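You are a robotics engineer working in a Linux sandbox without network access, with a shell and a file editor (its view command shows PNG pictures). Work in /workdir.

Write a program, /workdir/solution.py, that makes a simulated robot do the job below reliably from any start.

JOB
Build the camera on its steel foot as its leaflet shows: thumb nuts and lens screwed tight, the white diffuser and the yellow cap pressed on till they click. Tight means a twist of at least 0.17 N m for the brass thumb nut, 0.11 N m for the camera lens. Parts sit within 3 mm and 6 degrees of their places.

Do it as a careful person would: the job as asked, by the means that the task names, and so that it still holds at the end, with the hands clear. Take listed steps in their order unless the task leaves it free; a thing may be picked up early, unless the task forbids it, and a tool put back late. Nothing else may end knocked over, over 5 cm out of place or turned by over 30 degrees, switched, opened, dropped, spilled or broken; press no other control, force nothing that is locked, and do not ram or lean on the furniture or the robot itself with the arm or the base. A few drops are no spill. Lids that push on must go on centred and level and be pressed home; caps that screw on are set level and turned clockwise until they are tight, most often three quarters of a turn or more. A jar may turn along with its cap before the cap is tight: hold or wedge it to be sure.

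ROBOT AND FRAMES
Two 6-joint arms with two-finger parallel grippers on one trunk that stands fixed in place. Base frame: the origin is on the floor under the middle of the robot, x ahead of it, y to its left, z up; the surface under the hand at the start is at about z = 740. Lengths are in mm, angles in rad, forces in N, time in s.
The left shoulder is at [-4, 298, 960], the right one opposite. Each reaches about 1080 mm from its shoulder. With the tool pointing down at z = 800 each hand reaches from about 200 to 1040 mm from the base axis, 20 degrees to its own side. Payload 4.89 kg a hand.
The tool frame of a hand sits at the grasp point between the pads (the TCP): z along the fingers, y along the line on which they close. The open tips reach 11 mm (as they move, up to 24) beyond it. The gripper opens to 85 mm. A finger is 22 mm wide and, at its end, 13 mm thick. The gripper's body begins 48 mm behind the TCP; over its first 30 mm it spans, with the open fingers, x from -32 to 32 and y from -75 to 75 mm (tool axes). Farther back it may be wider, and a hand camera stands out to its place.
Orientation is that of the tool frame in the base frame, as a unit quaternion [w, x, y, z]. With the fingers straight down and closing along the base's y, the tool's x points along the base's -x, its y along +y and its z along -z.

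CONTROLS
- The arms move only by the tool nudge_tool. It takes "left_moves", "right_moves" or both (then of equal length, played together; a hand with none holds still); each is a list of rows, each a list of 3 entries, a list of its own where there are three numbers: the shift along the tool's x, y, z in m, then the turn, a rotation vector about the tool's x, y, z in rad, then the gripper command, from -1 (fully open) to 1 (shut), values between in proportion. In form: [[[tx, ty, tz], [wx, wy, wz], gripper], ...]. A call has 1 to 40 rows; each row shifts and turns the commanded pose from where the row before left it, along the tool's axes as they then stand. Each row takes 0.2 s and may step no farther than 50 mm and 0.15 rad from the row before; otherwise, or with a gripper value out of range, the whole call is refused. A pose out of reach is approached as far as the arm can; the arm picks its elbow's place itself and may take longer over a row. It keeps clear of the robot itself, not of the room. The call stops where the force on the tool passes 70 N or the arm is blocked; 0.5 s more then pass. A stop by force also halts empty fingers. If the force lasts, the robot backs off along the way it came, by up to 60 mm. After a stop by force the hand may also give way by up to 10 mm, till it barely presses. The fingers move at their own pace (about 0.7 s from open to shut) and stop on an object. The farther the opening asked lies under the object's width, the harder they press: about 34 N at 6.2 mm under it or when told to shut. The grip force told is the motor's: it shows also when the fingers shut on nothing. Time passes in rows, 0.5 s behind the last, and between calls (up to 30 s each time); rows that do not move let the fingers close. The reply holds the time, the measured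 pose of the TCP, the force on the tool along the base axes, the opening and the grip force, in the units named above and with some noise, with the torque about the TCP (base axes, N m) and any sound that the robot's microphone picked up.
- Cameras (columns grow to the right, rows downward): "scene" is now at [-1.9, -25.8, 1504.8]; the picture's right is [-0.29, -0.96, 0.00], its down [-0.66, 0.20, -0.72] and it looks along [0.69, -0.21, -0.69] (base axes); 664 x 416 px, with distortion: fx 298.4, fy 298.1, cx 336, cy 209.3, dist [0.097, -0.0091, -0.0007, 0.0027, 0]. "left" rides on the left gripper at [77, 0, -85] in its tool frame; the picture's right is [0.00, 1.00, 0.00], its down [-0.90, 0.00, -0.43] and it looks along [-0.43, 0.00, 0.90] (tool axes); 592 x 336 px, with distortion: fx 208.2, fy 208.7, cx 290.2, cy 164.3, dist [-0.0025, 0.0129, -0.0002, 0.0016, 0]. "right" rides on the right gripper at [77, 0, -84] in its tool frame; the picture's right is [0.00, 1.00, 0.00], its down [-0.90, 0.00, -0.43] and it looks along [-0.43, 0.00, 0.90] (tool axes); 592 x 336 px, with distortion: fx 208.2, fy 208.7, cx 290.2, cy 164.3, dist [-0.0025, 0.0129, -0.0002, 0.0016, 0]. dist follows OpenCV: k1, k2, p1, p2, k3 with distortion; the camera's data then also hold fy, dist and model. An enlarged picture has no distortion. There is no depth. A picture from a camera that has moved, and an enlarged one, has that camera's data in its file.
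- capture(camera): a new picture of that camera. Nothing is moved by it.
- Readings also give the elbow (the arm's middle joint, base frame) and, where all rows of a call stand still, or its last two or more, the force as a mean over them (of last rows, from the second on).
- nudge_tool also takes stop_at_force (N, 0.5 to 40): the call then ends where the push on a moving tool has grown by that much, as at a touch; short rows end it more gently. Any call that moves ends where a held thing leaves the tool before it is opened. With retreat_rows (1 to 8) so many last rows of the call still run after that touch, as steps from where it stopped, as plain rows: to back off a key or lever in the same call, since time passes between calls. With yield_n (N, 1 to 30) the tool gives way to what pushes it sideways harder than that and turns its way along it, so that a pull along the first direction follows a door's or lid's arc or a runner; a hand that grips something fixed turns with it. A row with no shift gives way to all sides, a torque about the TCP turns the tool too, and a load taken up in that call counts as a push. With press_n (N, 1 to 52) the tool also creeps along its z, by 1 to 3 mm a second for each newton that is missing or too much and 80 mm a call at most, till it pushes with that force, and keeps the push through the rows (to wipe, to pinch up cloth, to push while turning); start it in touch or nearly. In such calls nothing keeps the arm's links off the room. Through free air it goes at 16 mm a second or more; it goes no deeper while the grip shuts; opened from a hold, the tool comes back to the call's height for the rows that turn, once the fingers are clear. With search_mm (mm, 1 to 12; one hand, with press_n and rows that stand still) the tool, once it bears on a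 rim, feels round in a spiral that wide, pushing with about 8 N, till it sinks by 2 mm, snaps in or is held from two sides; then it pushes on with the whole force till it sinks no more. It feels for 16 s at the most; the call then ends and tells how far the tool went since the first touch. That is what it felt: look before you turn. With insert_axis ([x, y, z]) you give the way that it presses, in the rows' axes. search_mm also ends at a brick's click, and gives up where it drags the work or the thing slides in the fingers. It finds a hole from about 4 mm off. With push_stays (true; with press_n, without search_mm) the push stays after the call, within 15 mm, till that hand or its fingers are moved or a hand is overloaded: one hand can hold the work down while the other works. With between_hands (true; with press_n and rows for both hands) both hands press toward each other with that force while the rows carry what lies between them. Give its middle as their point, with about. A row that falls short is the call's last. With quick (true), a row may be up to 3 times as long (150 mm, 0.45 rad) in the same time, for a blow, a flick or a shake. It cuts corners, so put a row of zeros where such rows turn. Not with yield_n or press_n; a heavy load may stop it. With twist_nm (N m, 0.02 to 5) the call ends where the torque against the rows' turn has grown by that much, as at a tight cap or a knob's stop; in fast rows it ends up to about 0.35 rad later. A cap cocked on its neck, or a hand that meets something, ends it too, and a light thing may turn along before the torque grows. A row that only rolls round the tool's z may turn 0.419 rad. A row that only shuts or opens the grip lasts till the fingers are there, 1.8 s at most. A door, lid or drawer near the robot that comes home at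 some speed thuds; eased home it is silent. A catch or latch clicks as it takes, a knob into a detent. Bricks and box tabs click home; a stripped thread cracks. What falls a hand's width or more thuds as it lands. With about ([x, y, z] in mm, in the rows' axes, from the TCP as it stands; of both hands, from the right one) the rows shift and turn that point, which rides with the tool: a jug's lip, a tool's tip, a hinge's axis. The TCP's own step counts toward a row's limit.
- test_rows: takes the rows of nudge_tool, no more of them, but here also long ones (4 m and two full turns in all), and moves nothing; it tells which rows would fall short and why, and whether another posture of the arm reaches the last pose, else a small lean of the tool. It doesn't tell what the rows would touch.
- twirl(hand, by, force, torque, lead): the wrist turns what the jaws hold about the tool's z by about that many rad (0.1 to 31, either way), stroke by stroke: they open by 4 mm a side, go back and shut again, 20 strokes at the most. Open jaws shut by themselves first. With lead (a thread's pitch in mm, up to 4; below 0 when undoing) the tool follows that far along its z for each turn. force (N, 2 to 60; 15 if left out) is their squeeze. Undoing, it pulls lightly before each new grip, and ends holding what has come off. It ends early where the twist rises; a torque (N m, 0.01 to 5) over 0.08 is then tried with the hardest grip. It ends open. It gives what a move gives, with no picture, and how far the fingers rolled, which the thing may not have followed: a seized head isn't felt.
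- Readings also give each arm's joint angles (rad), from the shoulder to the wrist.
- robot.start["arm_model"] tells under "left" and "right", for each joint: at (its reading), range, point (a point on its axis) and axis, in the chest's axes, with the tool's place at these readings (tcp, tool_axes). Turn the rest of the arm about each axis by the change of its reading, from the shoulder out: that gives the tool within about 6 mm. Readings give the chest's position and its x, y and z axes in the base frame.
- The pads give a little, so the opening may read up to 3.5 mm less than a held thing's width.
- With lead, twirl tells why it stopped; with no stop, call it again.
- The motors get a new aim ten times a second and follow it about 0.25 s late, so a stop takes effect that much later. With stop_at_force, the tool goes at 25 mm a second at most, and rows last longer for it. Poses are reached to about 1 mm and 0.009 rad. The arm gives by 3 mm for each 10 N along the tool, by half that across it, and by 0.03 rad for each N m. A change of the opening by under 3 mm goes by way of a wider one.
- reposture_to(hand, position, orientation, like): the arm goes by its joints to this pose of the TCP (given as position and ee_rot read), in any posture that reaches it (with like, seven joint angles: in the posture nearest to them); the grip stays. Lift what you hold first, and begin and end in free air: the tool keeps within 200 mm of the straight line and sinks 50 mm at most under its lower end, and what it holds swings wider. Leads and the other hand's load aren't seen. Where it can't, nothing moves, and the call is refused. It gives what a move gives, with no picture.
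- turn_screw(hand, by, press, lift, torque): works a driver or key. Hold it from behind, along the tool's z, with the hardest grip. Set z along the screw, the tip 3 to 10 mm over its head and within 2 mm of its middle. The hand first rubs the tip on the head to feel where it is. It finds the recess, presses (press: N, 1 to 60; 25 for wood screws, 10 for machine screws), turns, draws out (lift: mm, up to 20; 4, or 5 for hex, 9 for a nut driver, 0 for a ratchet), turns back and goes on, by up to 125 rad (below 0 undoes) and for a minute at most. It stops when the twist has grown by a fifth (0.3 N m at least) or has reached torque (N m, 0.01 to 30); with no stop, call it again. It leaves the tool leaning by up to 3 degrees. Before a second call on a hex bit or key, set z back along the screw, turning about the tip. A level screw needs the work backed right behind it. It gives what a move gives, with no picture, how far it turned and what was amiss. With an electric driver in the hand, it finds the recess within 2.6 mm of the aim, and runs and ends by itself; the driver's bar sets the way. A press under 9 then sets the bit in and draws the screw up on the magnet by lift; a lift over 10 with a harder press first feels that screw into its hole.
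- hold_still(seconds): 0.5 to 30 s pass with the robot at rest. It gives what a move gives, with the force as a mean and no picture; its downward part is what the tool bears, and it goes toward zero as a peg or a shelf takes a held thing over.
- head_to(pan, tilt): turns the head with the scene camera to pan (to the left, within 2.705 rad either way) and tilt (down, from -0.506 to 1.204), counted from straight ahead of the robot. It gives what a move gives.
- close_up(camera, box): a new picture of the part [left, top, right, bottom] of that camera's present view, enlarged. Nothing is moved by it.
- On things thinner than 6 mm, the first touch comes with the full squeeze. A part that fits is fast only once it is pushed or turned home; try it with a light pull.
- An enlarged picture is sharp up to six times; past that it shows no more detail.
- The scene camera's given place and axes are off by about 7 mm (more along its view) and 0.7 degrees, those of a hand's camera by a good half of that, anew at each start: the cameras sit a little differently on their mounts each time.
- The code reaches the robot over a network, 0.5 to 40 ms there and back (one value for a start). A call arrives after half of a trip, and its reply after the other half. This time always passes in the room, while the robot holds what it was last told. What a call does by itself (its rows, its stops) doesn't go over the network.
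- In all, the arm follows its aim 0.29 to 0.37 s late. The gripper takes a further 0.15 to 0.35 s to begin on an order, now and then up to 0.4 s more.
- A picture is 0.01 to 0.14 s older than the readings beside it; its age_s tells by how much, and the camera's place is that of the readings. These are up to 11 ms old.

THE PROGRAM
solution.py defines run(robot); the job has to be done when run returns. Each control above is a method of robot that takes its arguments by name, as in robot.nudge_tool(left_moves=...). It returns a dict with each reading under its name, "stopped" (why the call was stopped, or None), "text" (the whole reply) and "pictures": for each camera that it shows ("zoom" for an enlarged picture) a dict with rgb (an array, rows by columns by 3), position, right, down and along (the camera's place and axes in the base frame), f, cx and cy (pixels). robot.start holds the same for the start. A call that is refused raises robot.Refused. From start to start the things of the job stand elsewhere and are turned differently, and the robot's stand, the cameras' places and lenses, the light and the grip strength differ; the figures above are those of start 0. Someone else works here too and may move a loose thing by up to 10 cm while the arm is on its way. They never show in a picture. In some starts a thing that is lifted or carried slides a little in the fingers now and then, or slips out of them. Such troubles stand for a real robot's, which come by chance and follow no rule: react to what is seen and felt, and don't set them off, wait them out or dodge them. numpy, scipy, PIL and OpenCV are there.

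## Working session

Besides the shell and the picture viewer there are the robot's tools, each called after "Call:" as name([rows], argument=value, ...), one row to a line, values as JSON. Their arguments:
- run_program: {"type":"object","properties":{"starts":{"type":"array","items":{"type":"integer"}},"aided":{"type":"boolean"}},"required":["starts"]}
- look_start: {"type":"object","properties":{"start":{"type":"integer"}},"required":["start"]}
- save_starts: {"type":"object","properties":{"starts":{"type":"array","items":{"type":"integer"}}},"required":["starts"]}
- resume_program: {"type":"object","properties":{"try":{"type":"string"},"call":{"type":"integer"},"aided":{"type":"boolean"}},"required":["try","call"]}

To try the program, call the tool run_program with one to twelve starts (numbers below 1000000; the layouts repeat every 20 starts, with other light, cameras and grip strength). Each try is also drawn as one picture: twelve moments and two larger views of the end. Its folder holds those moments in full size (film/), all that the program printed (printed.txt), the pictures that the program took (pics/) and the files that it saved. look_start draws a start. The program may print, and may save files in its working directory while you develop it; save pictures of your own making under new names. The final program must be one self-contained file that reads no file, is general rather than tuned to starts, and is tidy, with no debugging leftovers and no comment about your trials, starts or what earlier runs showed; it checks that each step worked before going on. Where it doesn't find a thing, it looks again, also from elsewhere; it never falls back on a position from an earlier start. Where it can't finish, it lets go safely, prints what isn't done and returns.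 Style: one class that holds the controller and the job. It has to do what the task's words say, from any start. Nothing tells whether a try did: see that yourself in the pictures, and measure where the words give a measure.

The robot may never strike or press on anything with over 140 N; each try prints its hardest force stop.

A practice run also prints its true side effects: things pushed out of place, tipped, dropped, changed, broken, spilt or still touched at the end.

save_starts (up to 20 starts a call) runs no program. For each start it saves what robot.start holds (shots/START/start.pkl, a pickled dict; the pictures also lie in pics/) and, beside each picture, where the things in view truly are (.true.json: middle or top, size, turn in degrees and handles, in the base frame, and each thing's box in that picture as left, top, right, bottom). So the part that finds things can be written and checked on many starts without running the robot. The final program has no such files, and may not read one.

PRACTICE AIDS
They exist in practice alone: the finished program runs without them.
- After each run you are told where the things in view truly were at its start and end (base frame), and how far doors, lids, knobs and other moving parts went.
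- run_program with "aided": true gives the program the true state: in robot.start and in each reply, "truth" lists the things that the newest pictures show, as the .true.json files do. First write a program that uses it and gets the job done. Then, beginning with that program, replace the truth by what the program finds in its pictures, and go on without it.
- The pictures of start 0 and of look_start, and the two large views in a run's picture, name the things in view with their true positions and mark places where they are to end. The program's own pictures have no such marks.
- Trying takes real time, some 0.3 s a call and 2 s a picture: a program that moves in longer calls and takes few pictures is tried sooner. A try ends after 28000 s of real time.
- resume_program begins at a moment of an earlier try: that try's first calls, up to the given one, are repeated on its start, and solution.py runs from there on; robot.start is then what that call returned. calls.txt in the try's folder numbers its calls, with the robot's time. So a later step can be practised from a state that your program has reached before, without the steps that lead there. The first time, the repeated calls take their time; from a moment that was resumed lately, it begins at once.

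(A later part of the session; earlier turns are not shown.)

```bash
cd /workdir && cat src/b_control.py
```

```text
class CameraBuilder:
    """Drives one arm with its hand camera, and builds the camera with it."""

    def __init__(self, robot):
        self.robot = robot
        self.reading = robot.start
        self.bay = None
        self.items = []
        self.foot = self.load = self.step = None
        self.surveyed = False
        self.camera_fix = np.eye(4)
        self.sounds = []
        self.kept_free = []
        self.blocked = []
        self.use_hand('left')

    # ------------------------------------------------------------ the arm

    def use_hand(self, hand):
        self.hand = hand
        self.aim, self.doubt = self.tool, 0.3
        self.opening = FULL_OPENING
        model = self.robot.start['arm_model'][hand]
        joints, left = np.array(model['point']), np.array(model['axis'][1])

        def in_plane(a, b):
            return np.linalg.norm(np.cross(joints[a] - joints[b], left))

        self.arm = Record(base=joints[0] + self.robot.start['chest position'],
                          offset=(joints[5] - joints[0]) @ left, upper=in_plane(3, 1),
                          fore=in_plane(4, 3), wrist=np.hypot(*(joints[6] - joints[5])[:2]),
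                          tool=joints[5, 2] - model['tcp'][2])

    @property
    def tool(self):
        w, x, y, z = self.reading[self.hand + '_ee_rot']
        return pose_at(self.reading[self.hand + '_position'], Rotation.from_quat([x, y, z, w]).as_rotvec())

    @property
    def gap(self):
        """The measured opening of the fingers."""
        return self.reading[self.hand + '_opening']

    @property
    def push(self):
        """The force on the tool."""
        return np.array(self.reading[self.hand + '_force'])

    def send(self, poses, opening=None, **options):
        """Steps the commanded pose through `poses`; returns why the arm stopped, or None."""
        if opening is not None:
            self.opening = float(np.clip(opening, 0, FULL_OPENING))
        rows, length = [], 0.0
        for pose in poses:
            step = between(self.aim, pose)
            rows.append([(step[:3, 3] / 1000).round(7).tolist(), turn_of(step).round(7).tolist(),
                         1 - 2 * self.opening / FULL_OPENING])
            self.aim, length = pose, length + np.linalg.norm(step[:3, 3])
        for first in range(0, len(rows), 40):
            self.reading = self.robot.nudge_tool(**{self.hand + '_moves': rows[first:first + 40]}, **options)
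            self.sounds += re.findall('snap|click|pop', str(self.reading.get('heard')))
            if self.reading['stopped']:
                break
        self.doubt += 0.1 + (0.004 * length) ** 2
        self.track(bool(self.reading['stopped'] or options))
        return self.reading['stopped']

    def track(self, lost):
        """Draws the idea of the commanded pose toward the measured one."""
        error = between(self.aim, self.tool)
        if lost or np.linalg.norm(error[:3, 3]) > 5:
            self.aim, self.doubt = self.tool, 0.3
        else:
            share = self.doubt / (self.doubt + 0.3)
            self.aim = self.aim @ pose_at(share * error[:3, 3], 0.4 * turn_of(error))
            self.doubt *= 1 - share

    def line_to(self, pose, step=35.0):
        way, turn = pose[:3, 3] - self.aim[:3, 3], turn_of(between(self.aim, pose))
        count = int(max(np.linalg.norm(way) / step, np.linalg.norm(turn) / 0.14)) + 1
        return [pose_at(way * share) @ self.aim @ pose_at(turn=turn * share)
                for share in np.arange(1, count + 1) / count]

    def move(self, pose, step=35.0, **options):
        return self.send(self.line_to(pose, step), **options)

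    def rise(self, height, step=20.0, **options):
        return self.move(pose_at([0, 0, height]) @ self.aim, step, **options)

    def lower(self, depth, step, force=6.0):
        """Goes straight down by `depth` or till a touch; tells whether it touched."""
        return bool(self.rise(-depth, step, stop_at_force=force))

    def ease(self):
        """Gives way to what pushes on the hand."""
        for _ in range(3):
            if np.linalg.norm(self.push) > 3:
                self.move(pose_at(self.push * [0.1, 0.1, 0.25]) @ self.aim)

    def set_fingers(self, opening):
        self.send([self.aim], opening)

    def settle(self, pose, within=0.35, tries=6):
        """Goes to a pose and corrects the arm's small misses across the vertical."""
        for _ in range(tries):
            self.move(pose)
            miss = self.tool[:3, 3] - pose[:3, 3]
            if np.hypot(*miss[:2]) < within and abs(miss[2]) < 2 * within + 0.1 \
                    and np.linalg.norm(turn_of(between(pose, self.tool))) < 0.008:
                break

    def arm_balls(self, stances):
        """Balls that fill the arm at each stance, and how well it reaches there."""
        arm, axes = self.arm, stance_axes(stances)
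        third = stances[:, :3] - arm.tool * axes[..., 2]
        x, y = (third - arm.base)[:, :2].T
        bearing = np.arctan2(y, x) - np.arcsin(np.clip(arm.offset / np.hypot(x, y), -1, 1))
        ahead = np.c_[np.cos(bearing), np.sin(bearing), 0 * bearing]
        left = np.cross([0, 0, 1], ahead)
        link = np.cross(axes[..., 2], left)
        link /= np.linalg.norm(link, axis=1, keepdims=True)
        second = third - arm.wrist * link
        first = second - arm.offset * left
        out, up = ((first - arm.base) * ahead).sum(1), first[:, 2] - arm.base[2]
        span = np.hypot(out, up)
        slope = np.arctan2(up, out) + np.arccos(np.clip(
            (arm.upper ** 2 + span ** 2 - arm.fore ** 2) / (2 * arm.upper * span), -1, 1))
        elbow = arm.base + arm.upper * (ahead * np.cos(slope)[:, None] + np.outer(np.sin(slope), [0, 0, 1]))
        roll = np.arctan2((axes[..., 1] * link).sum(1), -(axes[..., 0] * link).sum(1))
        centres = [third, second, first, elbow] + [first + s * (elbow - first) for s in (0.2, 0.4, 0.6, 0.8)]
        reach = np.minimum.reduce([arm.upper + arm.fore - 5 - span, span - 200, 200 * (2.97 - abs(roll))])
        return np.stack(centres, 1), np.array([68, 68, 75, 92, 52, 52, 52, 60.0]), reach, bearing

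    def clearance(self, stances, opening, skip=(), load=None):
        """The least room at each stance between arm, hand and load and all else (or the reach left)."""
        stances = np.atleast_2d(stances)
        balls = gripper_balls(opening)
        bulky = balls[:, 3] > 10
        if load is not None:
            rims = apply(load.pose, skin_of(load.item.part))
            balls = np.vstack([balls, np.c_[rims, np.full(len(rims), 4.0)]])
            bulky = np.r_[bulky, np.zeros(len(rims), bool)]
        centres, radii, reach, _ = self.arm_balls(stances)
        centres = np.concatenate(
            [stances[:, None, :3] + balls[:, :3] @ stance_axes(stances).swapaxes(1, 2), centres], 1)
        bulky, radii = np.r_[bulky, np.ones(len(radii), bool)], np.r_[balls[:, 3], radii]
        local = unapply(self.bay, centres)
        u, v, z = np.moveaxis(local, -1, 0)
        leaflet = (LEAFLET_U + LEAFLET_SLOPE * z - u) / np.hypot(1, LEAFLET_SLOPE)
        gaps = np.minimum.reduce([WALL_V - v, leaflet, np.where(bulky, z, np.inf)]
                                 + [gap_to(solid, local) for solid in FURNITURE + [UNSEEN] * (not self.surveyed)])
        low = z - radii < 170
        for item in self.items:
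            if not among(item, skip) and (load is None or item is not load.item):
                near = low & (np.hypot(*np.moveaxis(centres[..., :2] - item.pose[:2, 3], -1, 0))
                              < item.part.radius + radii + 40)
                points = unapply(item.pose, centres[near])
                gaps[near] = np.minimum.reduce([gaps[near]] + [gap_to(s, points) for s in item.part.solids])
        return np.minimum((gaps - radii).min(1), reach + 10 * (reach > 0))

    def unwound(self, stance):
        """The stance with its heading counted as the wrist can reach it."""
        bearing = self.arm_balls(stance[None])[3][0]
        return np.r_[stance[:3], bearing + wrap(stance[3] - bearing), stance[4]]

    def ways_to(self, start, goal):
        """Corners of ways between two stances, the low and direct ones first."""
        lowest = min(start[2], goal[2])
        if self.load:
            hull = apply(self.load.pose, hull_points(self.load.item.part.solids))
            leans = np.linspace([0, 0, 0, *start[3:]], [0, 0, 0, *goal[3:]], 5)
            lowest = max(lowest, TABLE + 13 - (stance_axes(leans)[:, 2] @ hull.T).min())
        heights = lowest + np.array([0, 10, 20, 35, 55, 80, 115, 160, 220])
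        lifted = []
        for end in (start, goal):
            above = np.array([np.r_[end[:2], max(end[2], height), end[3:]] for height in heights])
            within = np.flatnonzero(self.arm_balls(above)[2] > 0)
            lifted.append(above[np.minimum(range(len(heights)), within[-1] if len(within) else 0)])
        for up, down in zip(*lifted):
            yield [start, up, down, goal]
        hubs = [apply(self.bay, np.array([u, v, 0.0]))[:2] for u, v in ((220, 250), (120, 150), (-60, 120))]
        for (up, down, height), hub in product(zip(*lifted, heights), hubs):
            turns = np.linspace(start[3], goal[3], 11)
            yield [start, up, np.r_[hub, height, turns[5], (start[4] + goal[4]) / 2], down, goal]
            yield [start, up, np.r_[hub, height, turns[1], start[4]], np.r_[hub, height, turns[9], goal[4]], down, goal]
            yield [start, up, *(np.r_[hub, height, turns[i], 0] for i in (2, 8)), down, goal]

    def route(self, goal):
        """The first clear way to a stance, else the least narrow one; None if all are blocked."""
        ends = np.array([self.unwound(stance_of(self.aim)), self.unwound(goal)])
        opening = self.gap if self.load else self.opening
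        rooms = self.clearance(ends, opening, load=self.load)
        best, best_room = None, -4.0
        for corners in self.ways_to(*ends):
            path = stances_along(corners, 12.0, 0.08)
            wanted = np.minimum.reduce([room + 0.3 * np.linalg.norm((path - end) * [1, 1, 0, 100, 100], axis=1) - 1
                                        for room, end in zip(rooms, ends)]).clip(max=10)
            room = (self.clearance(path, opening, load=self.load) - wanted).min()
            if room >= 0:
                return corners
            if room > best_room:
                best, best_room = corners, room
        return best

    def travel(self, goal, opening=None):
        """Goes to a stance along a clear way; tells whether it got there."""
        if opening is not None and opening < self.opening - 1:
            self.set_fingers(opening)
        corners = self.route(goal)
        if corners is None:
            return False
        path = stances_along(corners, *((20.0, 0.1) if self.load else (36.0, 0.13)))
        stopped = self.send([stance_pose(stance) for stance in path[1:]])
        if opening is not None and opening > self.opening + 1 and not stopped:
            self.set_fingers(opening)
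        return not stopped and np.linalg.norm(self.tool[:3, 3] - goal[:3]) < 8

    def draw_back(self):
        """Pulls the hand up and back toward its own shoulder, out of the other's way."""
        out = (self.tool[:3, 3] - self.arm.base)[:2]
        place = self.arm.base[:2] + out * min(1.0, 380 / np.linalg.norm(out))
        self.move(pose_at(np.r_[place, TABLE + 360] - self.tool[:3, 3]) @ self.tool, 45)

    # ------------------------------------------------------------ looking

    def view_of(self, picture):
        """A view from the hand's camera, placed by the tool's reading and the calibration."""
        view = make_view(picture)
        view.tool = self.tool
        view.tool[:3, :3] = view.pose[:3, :3] @ CAMERA_AXES.T
        view.told[:3, 3] = apply(view.tool, CAMERA_PLACE)
        view.pose = view.told @ self.camera_fix
        view.hand = [(gripper_solids(self.gap), view.tool, 1.0)]
        return view

    def picture(self, points, margin=8.0):
        """An enlarged picture from the hand's camera that takes in the given points."""
        lens = self.robot.start['pictures'][self.hand]
        mount = pose_at(CAMERA_PLACE)
        mount[:3, :3] = CAMERA_AXES
        whole = Record(pose=self.tool @ mount @ self.camera_fix, f=lens['f'],
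                       centre=np.array([lens['cx'], lens['cy']]))
        size = np.array(lens['rgb'].shape[1::-1])
        pixels = np.clip(project(whole, points), 0, size)
        border = margin * whole.f / np.linalg.norm(points.mean(0) - whole.pose[:3, 3])
        half = size / 2 * np.clip(((np.ptp(pixels, axis=0) + 2 * border) / size).max(), 1 / 6, 0.9)
        middle = np.clip((pixels.min(0) + pixels.max(0)) / 2, half, size - half)
        window = np.r_[middle - half, middle + half].round().astype(int).tolist()
        return self.view_of(self.robot.close_up(camera=self.hand, box=window)['pictures']['zoom'])

    def look_from(self, point, distance, heading, slant=0.25):
        """Puts the camera where it looks down on a point, as near to the heading as it can."""
        grid = np.meshgrid(heading + np.linspace(-np.pi, np.pi, 24, endpoint=False),
                           [-0.6, -0.4, -0.2, 0, 0.2, 0.4, 0.6], [1, 1.2, 1.45])
        headings, leans, farther = (g.ravel() for g in grid)
        stances = np.c_[np.zeros((len(leans), 3)), headings, leans]
        sights = CAMERA_PLACE + np.outer(distance * farther, [-np.sin(slant), 0, np.cos(slant)])
        stances[:, :3] = point - np.einsum('nij,nj->ni', stance_axes(stances), sights)
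        cost = 0.4 * abs(headings - heading) + 1.5 * abs(leans) + abs(leans + slant) + 2 * farther
        cost[self.clearance(stances, self.gap, load=self.load) < 14] = np.inf
        return any(self.travel(stances[i]) for i in np.argsort(cost)[:4] if cost[i] < np.inf)

    def bodies(self, but=()):
        """The known things that may hide others."""
        return [(item.part.solids, self.held_pose if self.load and item is self.load.item else item.pose, 0.5)
                for item in self.items if not among(item, but)]

    def near_bodies(self, item):
        return [body for body in self.bodies([item]) if np.linalg.norm(body[1][:2, 3] - item.pose[:2, 3]) < 150]

    def find_bay(self):
        """Finds the kit's bay, takes the nearer arm for the job and clears the other away."""
        pictures, views = self.robot.start['pictures'], []
        for hand in ('left', 'right'):
            self.use_hand(hand)
            views.append(self.view_of(pictures[hand]))
        self.bay = find_tape(views)
        for hand in ('right', 'left'):
            if self.bay is None:
                self.use_hand(hand)
                self.draw_back()
                views.append(self.view_of(self.robot.capture(camera=hand)['pictures'][hand]))
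                views.append(make_view(self.robot.capture(camera='scene')['pictures']['scene']))
                self.bay = find_tape(views[:-1]) if find_tape(views[:-1]) is not None else find_tape(views)
        if self.bay is None:
            raise RuntimeError("the kit's place on the bench was not found")
        middle, distances = apply(self.bay, np.array([120.0, 230.0, 0.0])), {}
        for hand in ('left', 'right'):
            self.use_hand(hand)
            distances[hand] = np.linalg.norm(middle - self.arm.base)
        self.use_hand(max(distances, key=distances.get))
        self.draw_back()
        self.use_hand(min(distances, key=distances.get))

    def scan(self, turn):
        """Pictures of the whole bay, each from another side."""
        for index, (u, v) in enumerate([(80, 30), (300, 30), (300, 215), (300, 395), (90, 395), (90, 215)]):
            point = apply(self.bay, np.array([u, v, 0.0]))
            heading = yaw_of(self.bay) + turn + (-1.6, -0.4, 1.0, 0.3, 1.7, 2.8)[index]
            if self.look_from(point, 300, heading):
                yield self.picture(point + hull_points([tube(150, 0, 0)]), 0)

    def sightings(self, views, part):
        """Places where a part shows in the views, the surest first, as (score, pose)."""
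        found = []
        for view in views:
            found += search_foot(view, self.bay, self.bodies(self.of_kind(FOOT))) if part is FOOT \
                else search_part(view, part, self.bay)
        found, places = ranked(found), []
        for score, pose in found:
            if all(np.linalg.norm(pose[:3, 3] - other[:3, 3]) > 12 + part.radius for _, other in places):
                same = [s for s, other in found if np.linalg.norm(pose[:3, 3] - other[:3, 3]) < 16]
                places.append((score + 0.15 * sum(same[1:3]), pose))
        return ranked(place for place in places if place[0] > 0.36)

    def of_kind(self, part):
        return [item for item in self.items if item.part is part]

    def is_free(self, part, pose, but=None):
        """Whether no other known thing stands at a place."""
        return all(gap_to(item.part.solids[0], unapply(item.pose, pose[:3, 3] + [0, 0, 1])) > 0.4 * part.width
                   for item in self.items if item is not but)

    def take_stock(self, views):
        """Enters the parts that the views show; tells whether all are there."""
        self.items = []
        for parts in (KINDS[1:], KINDS[:1]):
            found = [(score, part, pose) for part in parts for score, pose in self.sightings(views, part)]
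            for _, part, pose in ranked(found):
                if len(self.of_kind(part)) < part.count and self.is_free(part, pose):
                    self.items.append(Record(part=part, pose=pose, placed=False, moved=False))
        return len(self.items) == sum(part.count for part in KINDS)

    def calibrate(self, views, reach):
        """Fits the camera's true seat on the hand, along with all parts, to views from many sides."""
        items = [item for item in self.items if item.part is not FOOT]
        pairs = [(view, i) for view in views for i, item in enumerate(items)
                 if in_picture(view, project(view, item.pose[:3, 3]), 0)]
        seen = {}
        for index, near in enumerate(np.geomspace(reach, 0.7, 12)):
            matrix = np.diag(np.r_[[0.04] * 3, [5e3] * 3, np.tile([0.01, 0.01, 20], len(items))])
            vector = np.zeros(len(matrix))
            vector[:6] = -matrix[:6, :6] @ np.r_[self.camera_fix[:3, 3], turn_of(self.camera_fix)]
            for number, (view, i) in enumerate(pairs):
                item = items[i]
                if index in (0, 6):
                    seen[number] = edges_seen(view, item.part, item.pose, self.near_bodies(item))
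                terms = edge_terms(view, item.part, item.pose, near, seen[number])
                if terms and (index < 8 or support(terms) > 0.5):
                    slopes = np.c_[terms.camera, terms.part[:, :2], terms.part[:, 5] * bool(item.part.grips)]
                    where = np.r_[0:6, 6 + 3 * i:9 + 3 * i]
                    weighted = slopes.T * trust(terms, near)
                    matrix[np.ix_(where, where)] += weighted @ slopes
                    vector[where] += weighted @ terms.off
            step = np.linalg.solve(matrix, vector)
            self.camera_fix = self.camera_fix @ pose_at(step[:3], step[3:6])
            for item, (x, y, yaw) in zip(items, step[6:].reshape(-1, 3)):
                item.pose = item.pose @ pose_at([x, y, 0], [0, 0, yaw])
            for view in views:
                view.pose = view.told @ self.camera_fix

    def roughly_calibrate(self, views):
        """A first fit of the camera's seat, from where the brightly coloured parts show in each view."""
        rows, offsets = [np.zeros((1, 6))], [0.0]
        for part in (PROCESSOR, SENSOR, HOUSING, NUT, FILTER, FOCUS, CAP):
            found = [(view, pose[:3, 3] + [0, 0, part.height / 2])
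                     for view in views for score, pose in colour_patches(view, part, self.bay)
                     if score > 0.6 and in_picture(view, project(view, apply(pose, hull_points(part.solids)))).all()]
            while found:
                same = [np.linalg.norm(place - found[0][1]) < 32 for _, place in found]
                slopes, places = [], []
                for view, place in compress(found, same):
                    ray, axes = place - view.pose[:3, 3], view.pose[:3, :3]
                    slopes.append(np.c_[np.eye(2), -ray[:2] / ray[2]] @ np.c_[axes, np.cross(axes.T, ray).T])
                    places.append(place[:2])
                rows.append(np.vstack(np.array(slopes) - np.mean(slopes, axis=0)))
                offsets.append((np.mean(places, axis=0) - np.array(places)).ravel())
                found = list(compress(found, np.logical_not(same)))
        rows, offsets, step = np.vstack(rows), np.hstack(offsets), np.zeros(6)
        for scale in (8, 3, 1.5):
            weighted = rows.T / (1 + ((rows @ step - offsets) / scale) ** 2)
            step = np.linalg.solve(weighted @ rows + np.diag([0.04] * 3 + [1e4] * 3), weighted @ offsets)
        self.camera_fix = self.camera_fix @ pose_at(step[:3], step[3:])
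        for view in views:
            view.pose = view.told @ self.camera_fix

    def survey(self):
        """Finds all parts, and calibrates the hand's camera on them."""
        views = []
        for turn in (0.0, 1.3, -1.3):
            views += self.scan(turn)
            self.roughly_calibrate(views)
            if self.take_stock(views):
                break
        else:
            missing = [part.name for part in KINDS if len(self.of_kind(part)) < part.count]
            raise RuntimeError('not found on the bench: ' + ', '.join(missing))
        self.calibrate(views, 3.0)
        self.surveyed = True
        middle = apply(self.bay, np.array([100.0, 150.0, 0.0]))
        crisp = [item for item in self.items if item.part in (PROCESSOR, SENSOR, FOCUS, DIFFUSER, CAP, NUT)]
        target = min(crisp, key=lambda item: np.linalg.norm(item.pose[:3, 3] - middle))
        for turn, slant in ((2.1, 0.55), (0.0, 0.2), (-2.1, 0.5)):
            if self.look_from(target.pose[:3, 3], 165, yaw_of(self.bay) + turn, slant):
                views.append(self.picture(apply(target.pose, hull_points(target.part.solids)), 14))
        self.calibrate(views, 1.8)
        bay = find_tape(views)
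        if bay is not None and np.linalg.norm(bay[:3, 3] - self.bay[:3, 3]) < 40:
            self.bay = bay
        self.foot = self.of_kind(FOOT)[0]
        self.foot.placed = True
        self.foot.pose, _ = fit_edges(views, FOOT, self.foot.pose, lying_spread(FOOT), 3, self.bodies([self.foot]))
```

```bash
cd /workdir && sed -n 1,400p src/c_job.py
```

```text
    # ------------------------------------------------------------ keeping track of loose parts

    def loose(self, part):
        return [item for item in self.of_kind(part)
                if not item.placed and not (self.load and item is self.load.item)]

    def notice(self, view):
        """Enters the standing parts that a view shows in new places."""
        shown, stack = [], [(item.part.solids, item.pose, 2.0) for item in self.stacked()]
        for part in KINDS[1:]:
            for score, pose in search_part(view, part, self.bay) if self.loose(part) else []:
                middle = apply(pose, part.middle)
                others = [item for item in self.loose(part) if not among(item, shown)]
                if not others or hidden(middle[None], view.pose[:3, 3], stack)[0]:
                    continue
                item = min(others, key=lambda item: np.linalg.norm(middle_of(item) - middle))
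                if np.linalg.norm(middle_of(item) - middle) < (5 if on_its_base(item) else 25):
                    shown += [item] * (score > 0.3)
                elif score > 0.42 and self.is_free(part, pose, item):
                    item.pose, item.moved = pose, True
                    shown.append(item)

    def search_views(self, point):
        """Wide pictures, first round a point and then all over the bay."""
        for turn in (0.0, 1.6):
            if self.look_from(point, 290, stance_of(self.aim)[3] + turn):
                yield self.picture(point + hull_points([tube(150, 0, 0)]), 0)
        yield from chain(self.scan(0.6), self.scan(-1.0))

    def locate(self, item):
        """Looks for a part that has been moved or has fallen, first where it is thought to be, or on the camera."""
        tried = [middle_of(item)]
        if self.over_foot(tried[0], 10):
            tried += [tried[0] + [0, 0, height] for height in np.arange(self.top(), 25, -35)]
        if any(self.examine(item, middle) for middle in tried):
            return
        for view in self.search_views(tried[0]):
            others = [other for other in self.items if other is not item]
            for score, pose in search_fallen(view, item.part, self.bay, others)[:2]:
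                middle = apply(pose, item.part.middle)
                if score > 0.2 and all(np.linalg.norm(middle - place) > 10 for place in tried):
                    tried.append(middle)
                    if self.examine(item, middle):
                        return self.notice(view)
        raise RuntimeError(f'the {item.part.name} is lost')

    def examine(self, item, middle):
        """Looks closely at a place for a part, however it may lie; tells whether it is there."""
        part, others = item.part, [other for other in self.items if other is not item]
        hints = [self.rest_of(self.step)] if self.step.part is part else []
        for _ in range(2):
            views = self.views_round(middle + hull_points([tube(part.size + 10, -12, 12)]))
            if len(views) < 2:
                return False
            pose, share = fit_freely(views, part, middle, self.bay, others, hints)
            aimed, middle, hints = middle, apply(pose, part.middle), hints + [pose]
            if np.linalg.norm(middle - aimed) < 20 or share < 0.3:
                break
        if share < 0.62 or any(other.part is part and np.linalg.norm(middle_of(other) - middle) < part.radius
                              for other in others):
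            return False
        item.pose, item.moved = pose, False
        if on_its_base(item):
            item.pose = on_table(part, upright(pose))
        return True

    def close_view(self, part, pose, margin=8.0):
        return self.picture(apply(pose, hull_points(part.solids)), margin)

    def views_round(self, points):
        """Close pictures from three sides that take in some points."""
        middle, heading = (points.min(0) + points.max(0)) / 2, yaw_of(self.bay)
        turns = sorted((0.3, 2.1, -1.8), key=lambda turn: abs(wrap(heading + turn - stance_of(self.aim)[3])))
        return [self.picture(points, 12) for turn in turns if self.look_from(middle, 175, heading + turn, 0.45)]

    def measure(self, item, view):
        """Refines a standing part's pose on a close picture; tells whether that shows it."""
        others = self.near_bodies(item)
        pose = snap(view, item.part, item.pose, 3.0, others)
        pose, share = fit_edges([view], item.part, pose, lying_spread(item.part), 1.2, others)
        if share > 0.45:
            item.pose = pose
        return share > 0.45

    # ------------------------------------------------------------ keeping track of the camera

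    def stacked(self):
        return [item for item in self.items if item.placed]

    def stack(self):
        """The foot with all that is on it, as one part."""
        solids, marks = [], []
        for item in self.stacked():
            x, _, z = unapply(self.foot.pose, item.pose[:3, 3])
            solids += [shifted(solid, x, z) for solid in item.part.solids]
            marks += [(r, height + z, along + x) for r, height, along in item.part.marks]
        return kind('camera', None, solids, FOOT.width, 0, marks=marks, grips=ENDWAYS)

    @contextmanager
    def camera_finished(self):
        """Lets the plans made meanwhile reckon with the finished camera."""
        self.items.append(Record(part=FINISHED, pose=self.foot.pose, placed=True))
        yield
        self.items.pop()

    def views_of_stack(self):
        return self.views_round(apply(self.foot.pose, hull_points(self.stack().solids)))

    def measure_stack(self, views, start=None, ignored=0.0):
        """Follows the foot where it has shifted by more than `ignored`; tells whether the views show it."""
        before, stack, others = self.foot.pose, self.stack(), self.bodies(self.stacked())
        start = before if start is None else start

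        def fit(pose):
            return fit_edges(views, stack, pose, lying_spread(FOOT), 2.5, others)[::-1]

        fits = [fit(start)]
        if len(views) > 1 and fits[0][0] < 0.7:
            fits += [fit(snap(views[0], stack, start @ pose_at(turn=[0, 0, turn]), 14, others))
                     for turn in np.linspace(-0.3, 0.3, 11)]
        share, pose = best_of(fits)
        shown, studs = share > (0.45 if len(views) > 1 else 0.55), np.array([(-STUD, 0, 0), (STUD, 0, 0)])
        if shown and np.linalg.norm(apply(pose, studs) - apply(before, studs), axis=1).max() > ignored:
            self.follow_foot(pose)
        return shown

    def follow_foot(self, pose):
        """Notes that the foot has moved to a pose, with all that is on it."""
        motion = pose @ np.linalg.inv(self.foot.pose)
        for item in self.stacked():
            item.pose = motion @ item.pose

    def locate_stack(self):
        """Measures the foot from several sides, after a search if it is not where it was."""
        if self.measure_stack(self.views_of_stack()):
            return
        for view in self.search_views(self.foot.pose[:3, 3]):
            self.notice(view)
            for _, pose in search_foot(view, self.bay, self.bodies(self.stacked())):
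                if abs(wrap(yaw_of(pose) - yaw_of(self.foot.pose))) > np.pi / 2:
                    pose = pose @ pose_at(turn=[0, 0, np.pi])
                if self.measure_stack([view], pose) and self.measure_stack(self.views_of_stack()):
                    return
        raise RuntimeError('the steel foot is lost')

    def seat_of(self, step):
        """The pose that a step's part is to have."""
        pose = self.of_kind(step.on)[0].pose @ pose_at([step.x, 0, 0])
        return pose_at([*pose[:2, 3], TABLE + step.seat], [0, 0, yaw_of(self.foot.pose)])

    def rest_of(self, step):
        """The pose in which a step's part comes to rest before it is fastened."""
        return pose_at([0, 0, step.rest - step.seat]) @ self.seat_of(step)

    def over_foot(self, point, margin):
        return gap_to(FOOT.solids[0], unapply(self.foot.pose, np.r_[point[:2], TABLE])) < margin

    def top(self):
        """How high the camera stands so far."""
        return max(item.pose[2, 3] + item.part.height for item in self.stacked()) - TABLE

    # ------------------------------------------------------------ picking

    def grasps(self, part, pose, leans):
        """Stances in which the fingers close on a standing part."""
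        turns = np.add.outer(part.grips, SKEWS).ravel() if part.grips else np.linspace(-np.pi, np.pi, 36, False)
        headings, leans = (g.ravel() for g in np.meshgrid(yaw_of(pose) + turns, leans))
        stances = np.c_[np.zeros((len(leans), 3)), headings, leans]
        corner = np.clip(25 * leans, -7, 7)
        touch = np.c_[corner, 0 * corner, np.full(len(leans), tip_depth(part.width))]
        stances[:, :3] = pose[:3, 3] - np.einsum('nij,nj->ni', stance_axes(stances), touch)
        stances[:, 2] += part.tip + (11 - abs(corner)) * abs(np.sin(leans))
        return stances

    def grasp_like(self, part, pose, stance):
        """The grasp that is nearest to a stance in heading and has its lean."""
        stances = self.grasps(part, pose if part.grips else pose_at(pose[:3, 3], [0, 0, stance[3]]), [stance[4]])
        return stances[abs(wrap(stances[:, 3] - stance[3])).argmin()]

    def room_above(self, stances, opening, height, skip=(), load=None, levels=5):
        """The least clearance on the way straight down to each stance, less where the hand has met something."""
        room = np.minimum.reduce([self.clearance(stances + [0, 0, z, 0, 0], opening, skip, load)
                                  for z in np.linspace(0, height, levels)])
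        for tried in self.blocked:
            like = (np.linalg.norm(stances[:, :3] - tried[:3], axis=1) < 20) & (np.cos(stances[:, 3] - tried[3]) > 0.9)
            room[like] = room[like].clip(max=12) - 4
        return room

    def choose_grasp(self, item, skip=()):
        """The best stance for taking a standing part, and whether it can be fitted in that grasp.

        A box is taken askew only where the fixed things leave no room to take it squarely.
        """
        part, way = item.part, (wide_for(item.part.width), HOVER - item.part.tip)
        stances = self.grasps(part, item.pose, LEANS)
        if part.grips:
            square = stances[abs(np.sin(2 * (stances[:, 3] - yaw_of(item.pose)))) < 0.1]
            if self.room_above(square, *way, [other for other in self.items if not other.placed]).max() > 1:
                stances = square
        room = self.room_above(stances, *way, [item, *skip])
        direct = stances[:, 4] == 0
        if part.grips:
            direct &= abs(np.sin(stances[:, 3] - yaw_of(item.pose))) < 0.1
        cost = (0.1 * abs(wrap(stances[:, 3] - stance_of(self.aim)[3])) + 4 * abs(stances[:, 4])
                + 2.0 * ~direct + 0.25 * np.maximum(12 - room, 0)
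                + 0.04 * np.maximum(30 - self.arm_balls(stances + [0, 0, HOVER, 0, 0])[2], 0))
        cost[room < 1] = np.inf
        return (stances[cost.argmin()], direct[cost.argmin()]) if cost.min() < np.inf else (None, False)

    def make_room(self, item, possible):
        """Sets aside what keeps the hand from a part; `possible` tells whether it would do without some parts."""
        others = [other for other in self.items if not other.placed and other is not item]
        others.sort(key=lambda other: np.linalg.norm(middle_of(other) - middle_of(item)))
        for skip in [[other] for other in others] + [others[:count] for count in (2, 3, 4)]:
            if len(self.kept_free) < 3 and possible(skip):
                around = [middle_of(other) + hull_points([tube(other.part.size + 30, 0, 0)]) for other in [item] + skip]
                return self.clear_away(skip, np.vstack(around))
        if item.part is POST or not self.drag_out(item):
            raise RuntimeError(f'the hand has no room at the {item.part.name}')

    def drag_out(self, item):
        """Draws a part into the open with the shut fingertips on its top; tells whether they get there."""
        part, middle = item.part, middle_of(item)
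        top = apply(item.pose, hull_points(part.solids))[:, 2].max()
        stance, _ = self.choose_grasp(Record(part=SPOT, pose=pose_at([*middle[:2], top])), [item])
        if stance is None or not self.travel(stance + [0, 0, 15, 0, 0], 0):
            return False
        load = Record(item=item, pose=between(stance_pose(stance), pose_at([0, 0, 4]) @ item.pose))
        ways = np.pad(rim(tube(70, 0, 0), 0), ((0, 0), (0, 2)))
        rooms = [self.clearance(stance + share * ways, 0, load=load) for share in (0.1, 0.25, 0.5, 0.75, 1)]
        free = self.free_map(item)(middle + ways[None, :, :3])[0]
        shift = pose_at(ways[np.argmax(np.minimum(rooms, 8).sum(0) + np.minimum(free, part.size + 25)), :3])
        self.lower(self.aim[2, 3] - TABLE, 1.0, 3)
        self.move(shift @ self.aim, 2, press_n=4, insert_axis=(-self.aim[2, :3]).tolist(), stop_at_force=12)
        self.rise(HOVER, 10)
        item.pose, item.moved = on_table(part, shift @ item.pose), True
        return True

    def clear_away(self, items, zone):
        """Sets parts aside, out of the zone that some points span."""
        self.kept_free.append(zone)
        for item in items:
            self.take(item)
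            self.set_aside()
        self.kept_free.pop()

    def holds(self):
        """Whether the fingers' opening fits the load, which is wider where it was taken askew."""
        if self.load is None:
            return False
        return -4.0 < self.gap - self.load.width < 2.5 + 35 * abs(self.load.pose[1, 0] * self.load.pose[1, 1])

    @property
    def held_pose(self):
        return self.tool @ self.load.pose

    @property
    def held_height(self):
        return self.held_pose[2, 3] - TABLE

    def take(self, item):
        """Picks up a loose part; tells whether it can be fitted in that grasp."""
        part, hover = item.part, [0, 0, HOVER - item.part.tip, 0, 0]
        for _ in range(14):
            if item.moved:
                self.locate(item)
            if tilt_of(item.pose) > 0.05:
                self.turn_up(item)
                continue
            stance, direct = self.choose_grasp(item)
            if stance is None:
                self.make_room(item, lambda skip: self.choose_grasp(item, skip)[0] is not None)
                continue
            if not self.travel(stance + hover, wide_for(part.width)):
                self.rise(30)
                continue
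            self.notice(self.picture(item.pose[:3, 3] + hull_points([tube(95, 0, 0)]), 0))
            if item.moved or not self.measure(item, self.close_view(part, item.pose)):
                item.moved = True
                continue
            stance = self.grasp_like(part, item.pose, stance)
            pose = item.pose if part.grips else pose_at(item.pose[:3, 3], [0, 0, stance[3]])
            load = Record(item=item, pose=between(stance_pose(stance), pose), width=part.width, down=DOWN)
            if self.room_above(stance[None], self.opening, hover[2], [item])[0] > 0 and self.grip(load, stance):
                return direct
        raise RuntimeError(f'the {part.name} could not be picked up')

    def grip(self, load, stance):
        """Goes down round a part and shuts the fingers; tells whether they hold it."""
        above, goal = self.aim, stance_pose(stance)
        depth = apply(load.pose, hull_points(load.item.part.solids)) @ goal[2, :3]
        near = pose_at([0, 0, np.clip(depth.max() + 34, 8, above[2, 3] - goal[2, 3])]) @ goal
        if self.move(near, 12, stop_at_force=8) or self.move(goal, 3, stop_at_force=5):
            self.blocked.append(stance)
        else:
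            self.settle(goal, 0.6, 3)
            self.set_fingers(0)
            self.load = load
            load.pose[[0, 2], 3] += between(self.tool, goal)[[0, 2], 3]
            if self.holds():
                return True
            self.load = None
            self.set_fingers(wide_for(load.width))
        self.move(above, 12)
        load.item.moved = True
        return False

    def carry(self, stance):
        """Takes the load to a stance; tells whether it is still in the fingers."""
        for _ in range(3):
            if not self.holds() or self.travel(stance):
                return self.holds()
            self.rise(20)
        raise RuntimeError(f'there is no clear way for the {self.load.item.part.name}')

    def carry_low(self, stance):
        """Takes the load to a stance over the camera, close over the bench for as long as there is room."""
        start = stance_of(self.aim)
        stances = np.linspace(stance, np.r_[start[:2], stance[2:]], 40)
        stances[:, 2] = start[2] - self.held_height + 16
        clear = np.flatnonzero(self.room_above(stances, self.gap, stance[2] - stances[0, 2], load=self.load) > 8)
        if self.held_height < 10 and len(clear) and clear[0] < 35:
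            self.carry(stances[clear[0]])
        return self.carry(stance)

    def let_go(self, height):
        """Opens the fingers a little and draws them up, till the TCP is `height` over the table."""
        load = self.load
        load.item.pose, self.load = self.held_pose, None
        self.set_fingers(load.width + 9)
        self.rise(TABLE + height - self.aim[2, 3], 10)

    def free_map(self, but):
        """For each mm of the bay, from its corner on, how far the nearest thing or border is."""
        corner = [BAY_U[0], BAY_V[0]]
        free = np.zeros((int(np.ptp(BAY_V)), int(np.ptp(BAY_U))), np.uint8)
        free[20:-40, 35:-25] = 1
        for points in self.kept_free + [apply(item.pose, hull_points(item.part.solids))
                                        for item in self.items if item is not but]:
            paint(free, unapply(self.bay, points)[:, :2] - corner, 0)
        distances = cv2.distanceTransform(free, cv2.DIST_L2, 5)
        return lambda points: sample(distances, unapply(self.bay, points)[..., :2] - corner)

    def free_spot(self, load):
        """A stance that lays a load on the table where the hand can well take it again, or None."""
        part = load.item.part
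        down, middle = load.pose[:3, :3] @ load.down, apply(load.pose, part.middle)
        spots = level_grid(self.bay, np.arange(45.0, 380, 20), np.arange(-35.0, 420, 20), 0).reshape(-1, 3)
        headings = np.linspace(-np.pi, np.pi, 12, endpoint=False)
        stances = np.array([[*spot, heading, np.arctan2(down[0], down[2])] for spot in spots for heading in headings])
        skin = apply(load.pose, skin_of(part)) - middle
        outlines = stances[:, None, :3] + np.vstack([skin, skin[::2] / 2]) @ stance_axes(stances).swapaxes(1, 2)
        free = self.free_map(load.item)(outlines).min(1)
        stances, free = stances[free > 7], free[free > 7]
        crosswise = np.pi / 2 * (abs(load.pose[1, 2 if abs(load.down[1]) > 0.7 else 1]) < 0.7)
        if load.down is DOWN:
            height, leans = part.tip + tip_depth(part.width), [0]
        else:
            height, leans = max((skin @ down).max(), 10) + 12, [-0.9, 0.7]
        again = [stances * [1, 1, 1, 1, 0] + [0, 0, height, crosswise, lean] for lean in leans]
        far = np.linalg.norm(stances[:, :2] - middle_of(load.item)[:2], axis=1)
        stances[:, :3] -= stance_axes(stances) @ middle
        stances[:, 2] = TABLE + ((skin + middle) @ down).max()
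        way = wide_for(load.width), 60, [load.item]
        room = self.room_above(stances, *way, levels=2)
        with self.camera_finished():
            later = np.minimum.reduce([self.room_above(some, *way, levels=2) for some in again])
        cost = (0.02 * far + 0.6 * abs(wrap(stances[:, 3] - stance_of(self.aim)[3]))
                - np.minimum.reduce([room + 6, later, 2 * free]).clip(max=24))
        cost[room < 3] = np.inf
        return stances[cost.argmin()] if np.isfinite(cost).any() else None

    def catches(self):
        """Whether the fingers have shut anew on a load that has slid, and not on the camera.

        The load is then taken to hang from their tips.
        """
        self.set_fingers(0)
        load, tips = self.load, apply(self.tool, np.array([0, 0, tip_depth(self.gap)]))
        if self.gap < 3 or min(gap_to(solid, unapply(self.foot.pose, tips)) for solid in self.stack().solids) < 8:
            return False
        top = apply(self.held_pose, hull_points(load.item.part.solids))[:, 2].max()
        load.pose = between(self.tool, pose_at([0, 0, tips[2] + 2 - top]) @ self.held_pose)
        load.width, load.item.moved = self.gap, True
        return True

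    def set_aside(self):
        """Lays the load on a free spot, or looks for it if it has slipped out."""
        load, item, landed = self.load, self.load.item, False
        while not landed and (self.holds() or self.catches()):
            item.pose = self.held_pose
            stance = self.free_spot(load)
            if stance is None:
                raise RuntimeError(f'there is no free spot for the {item.part.name}')
            landed = self.carry(stance + [0, 0, 14, 0, 0])
        if landed:
            self.lower(39, 1.0, 3)
        if not self.holds():
            print(f'The {item.part.name} slipped out of the fingers.')
```

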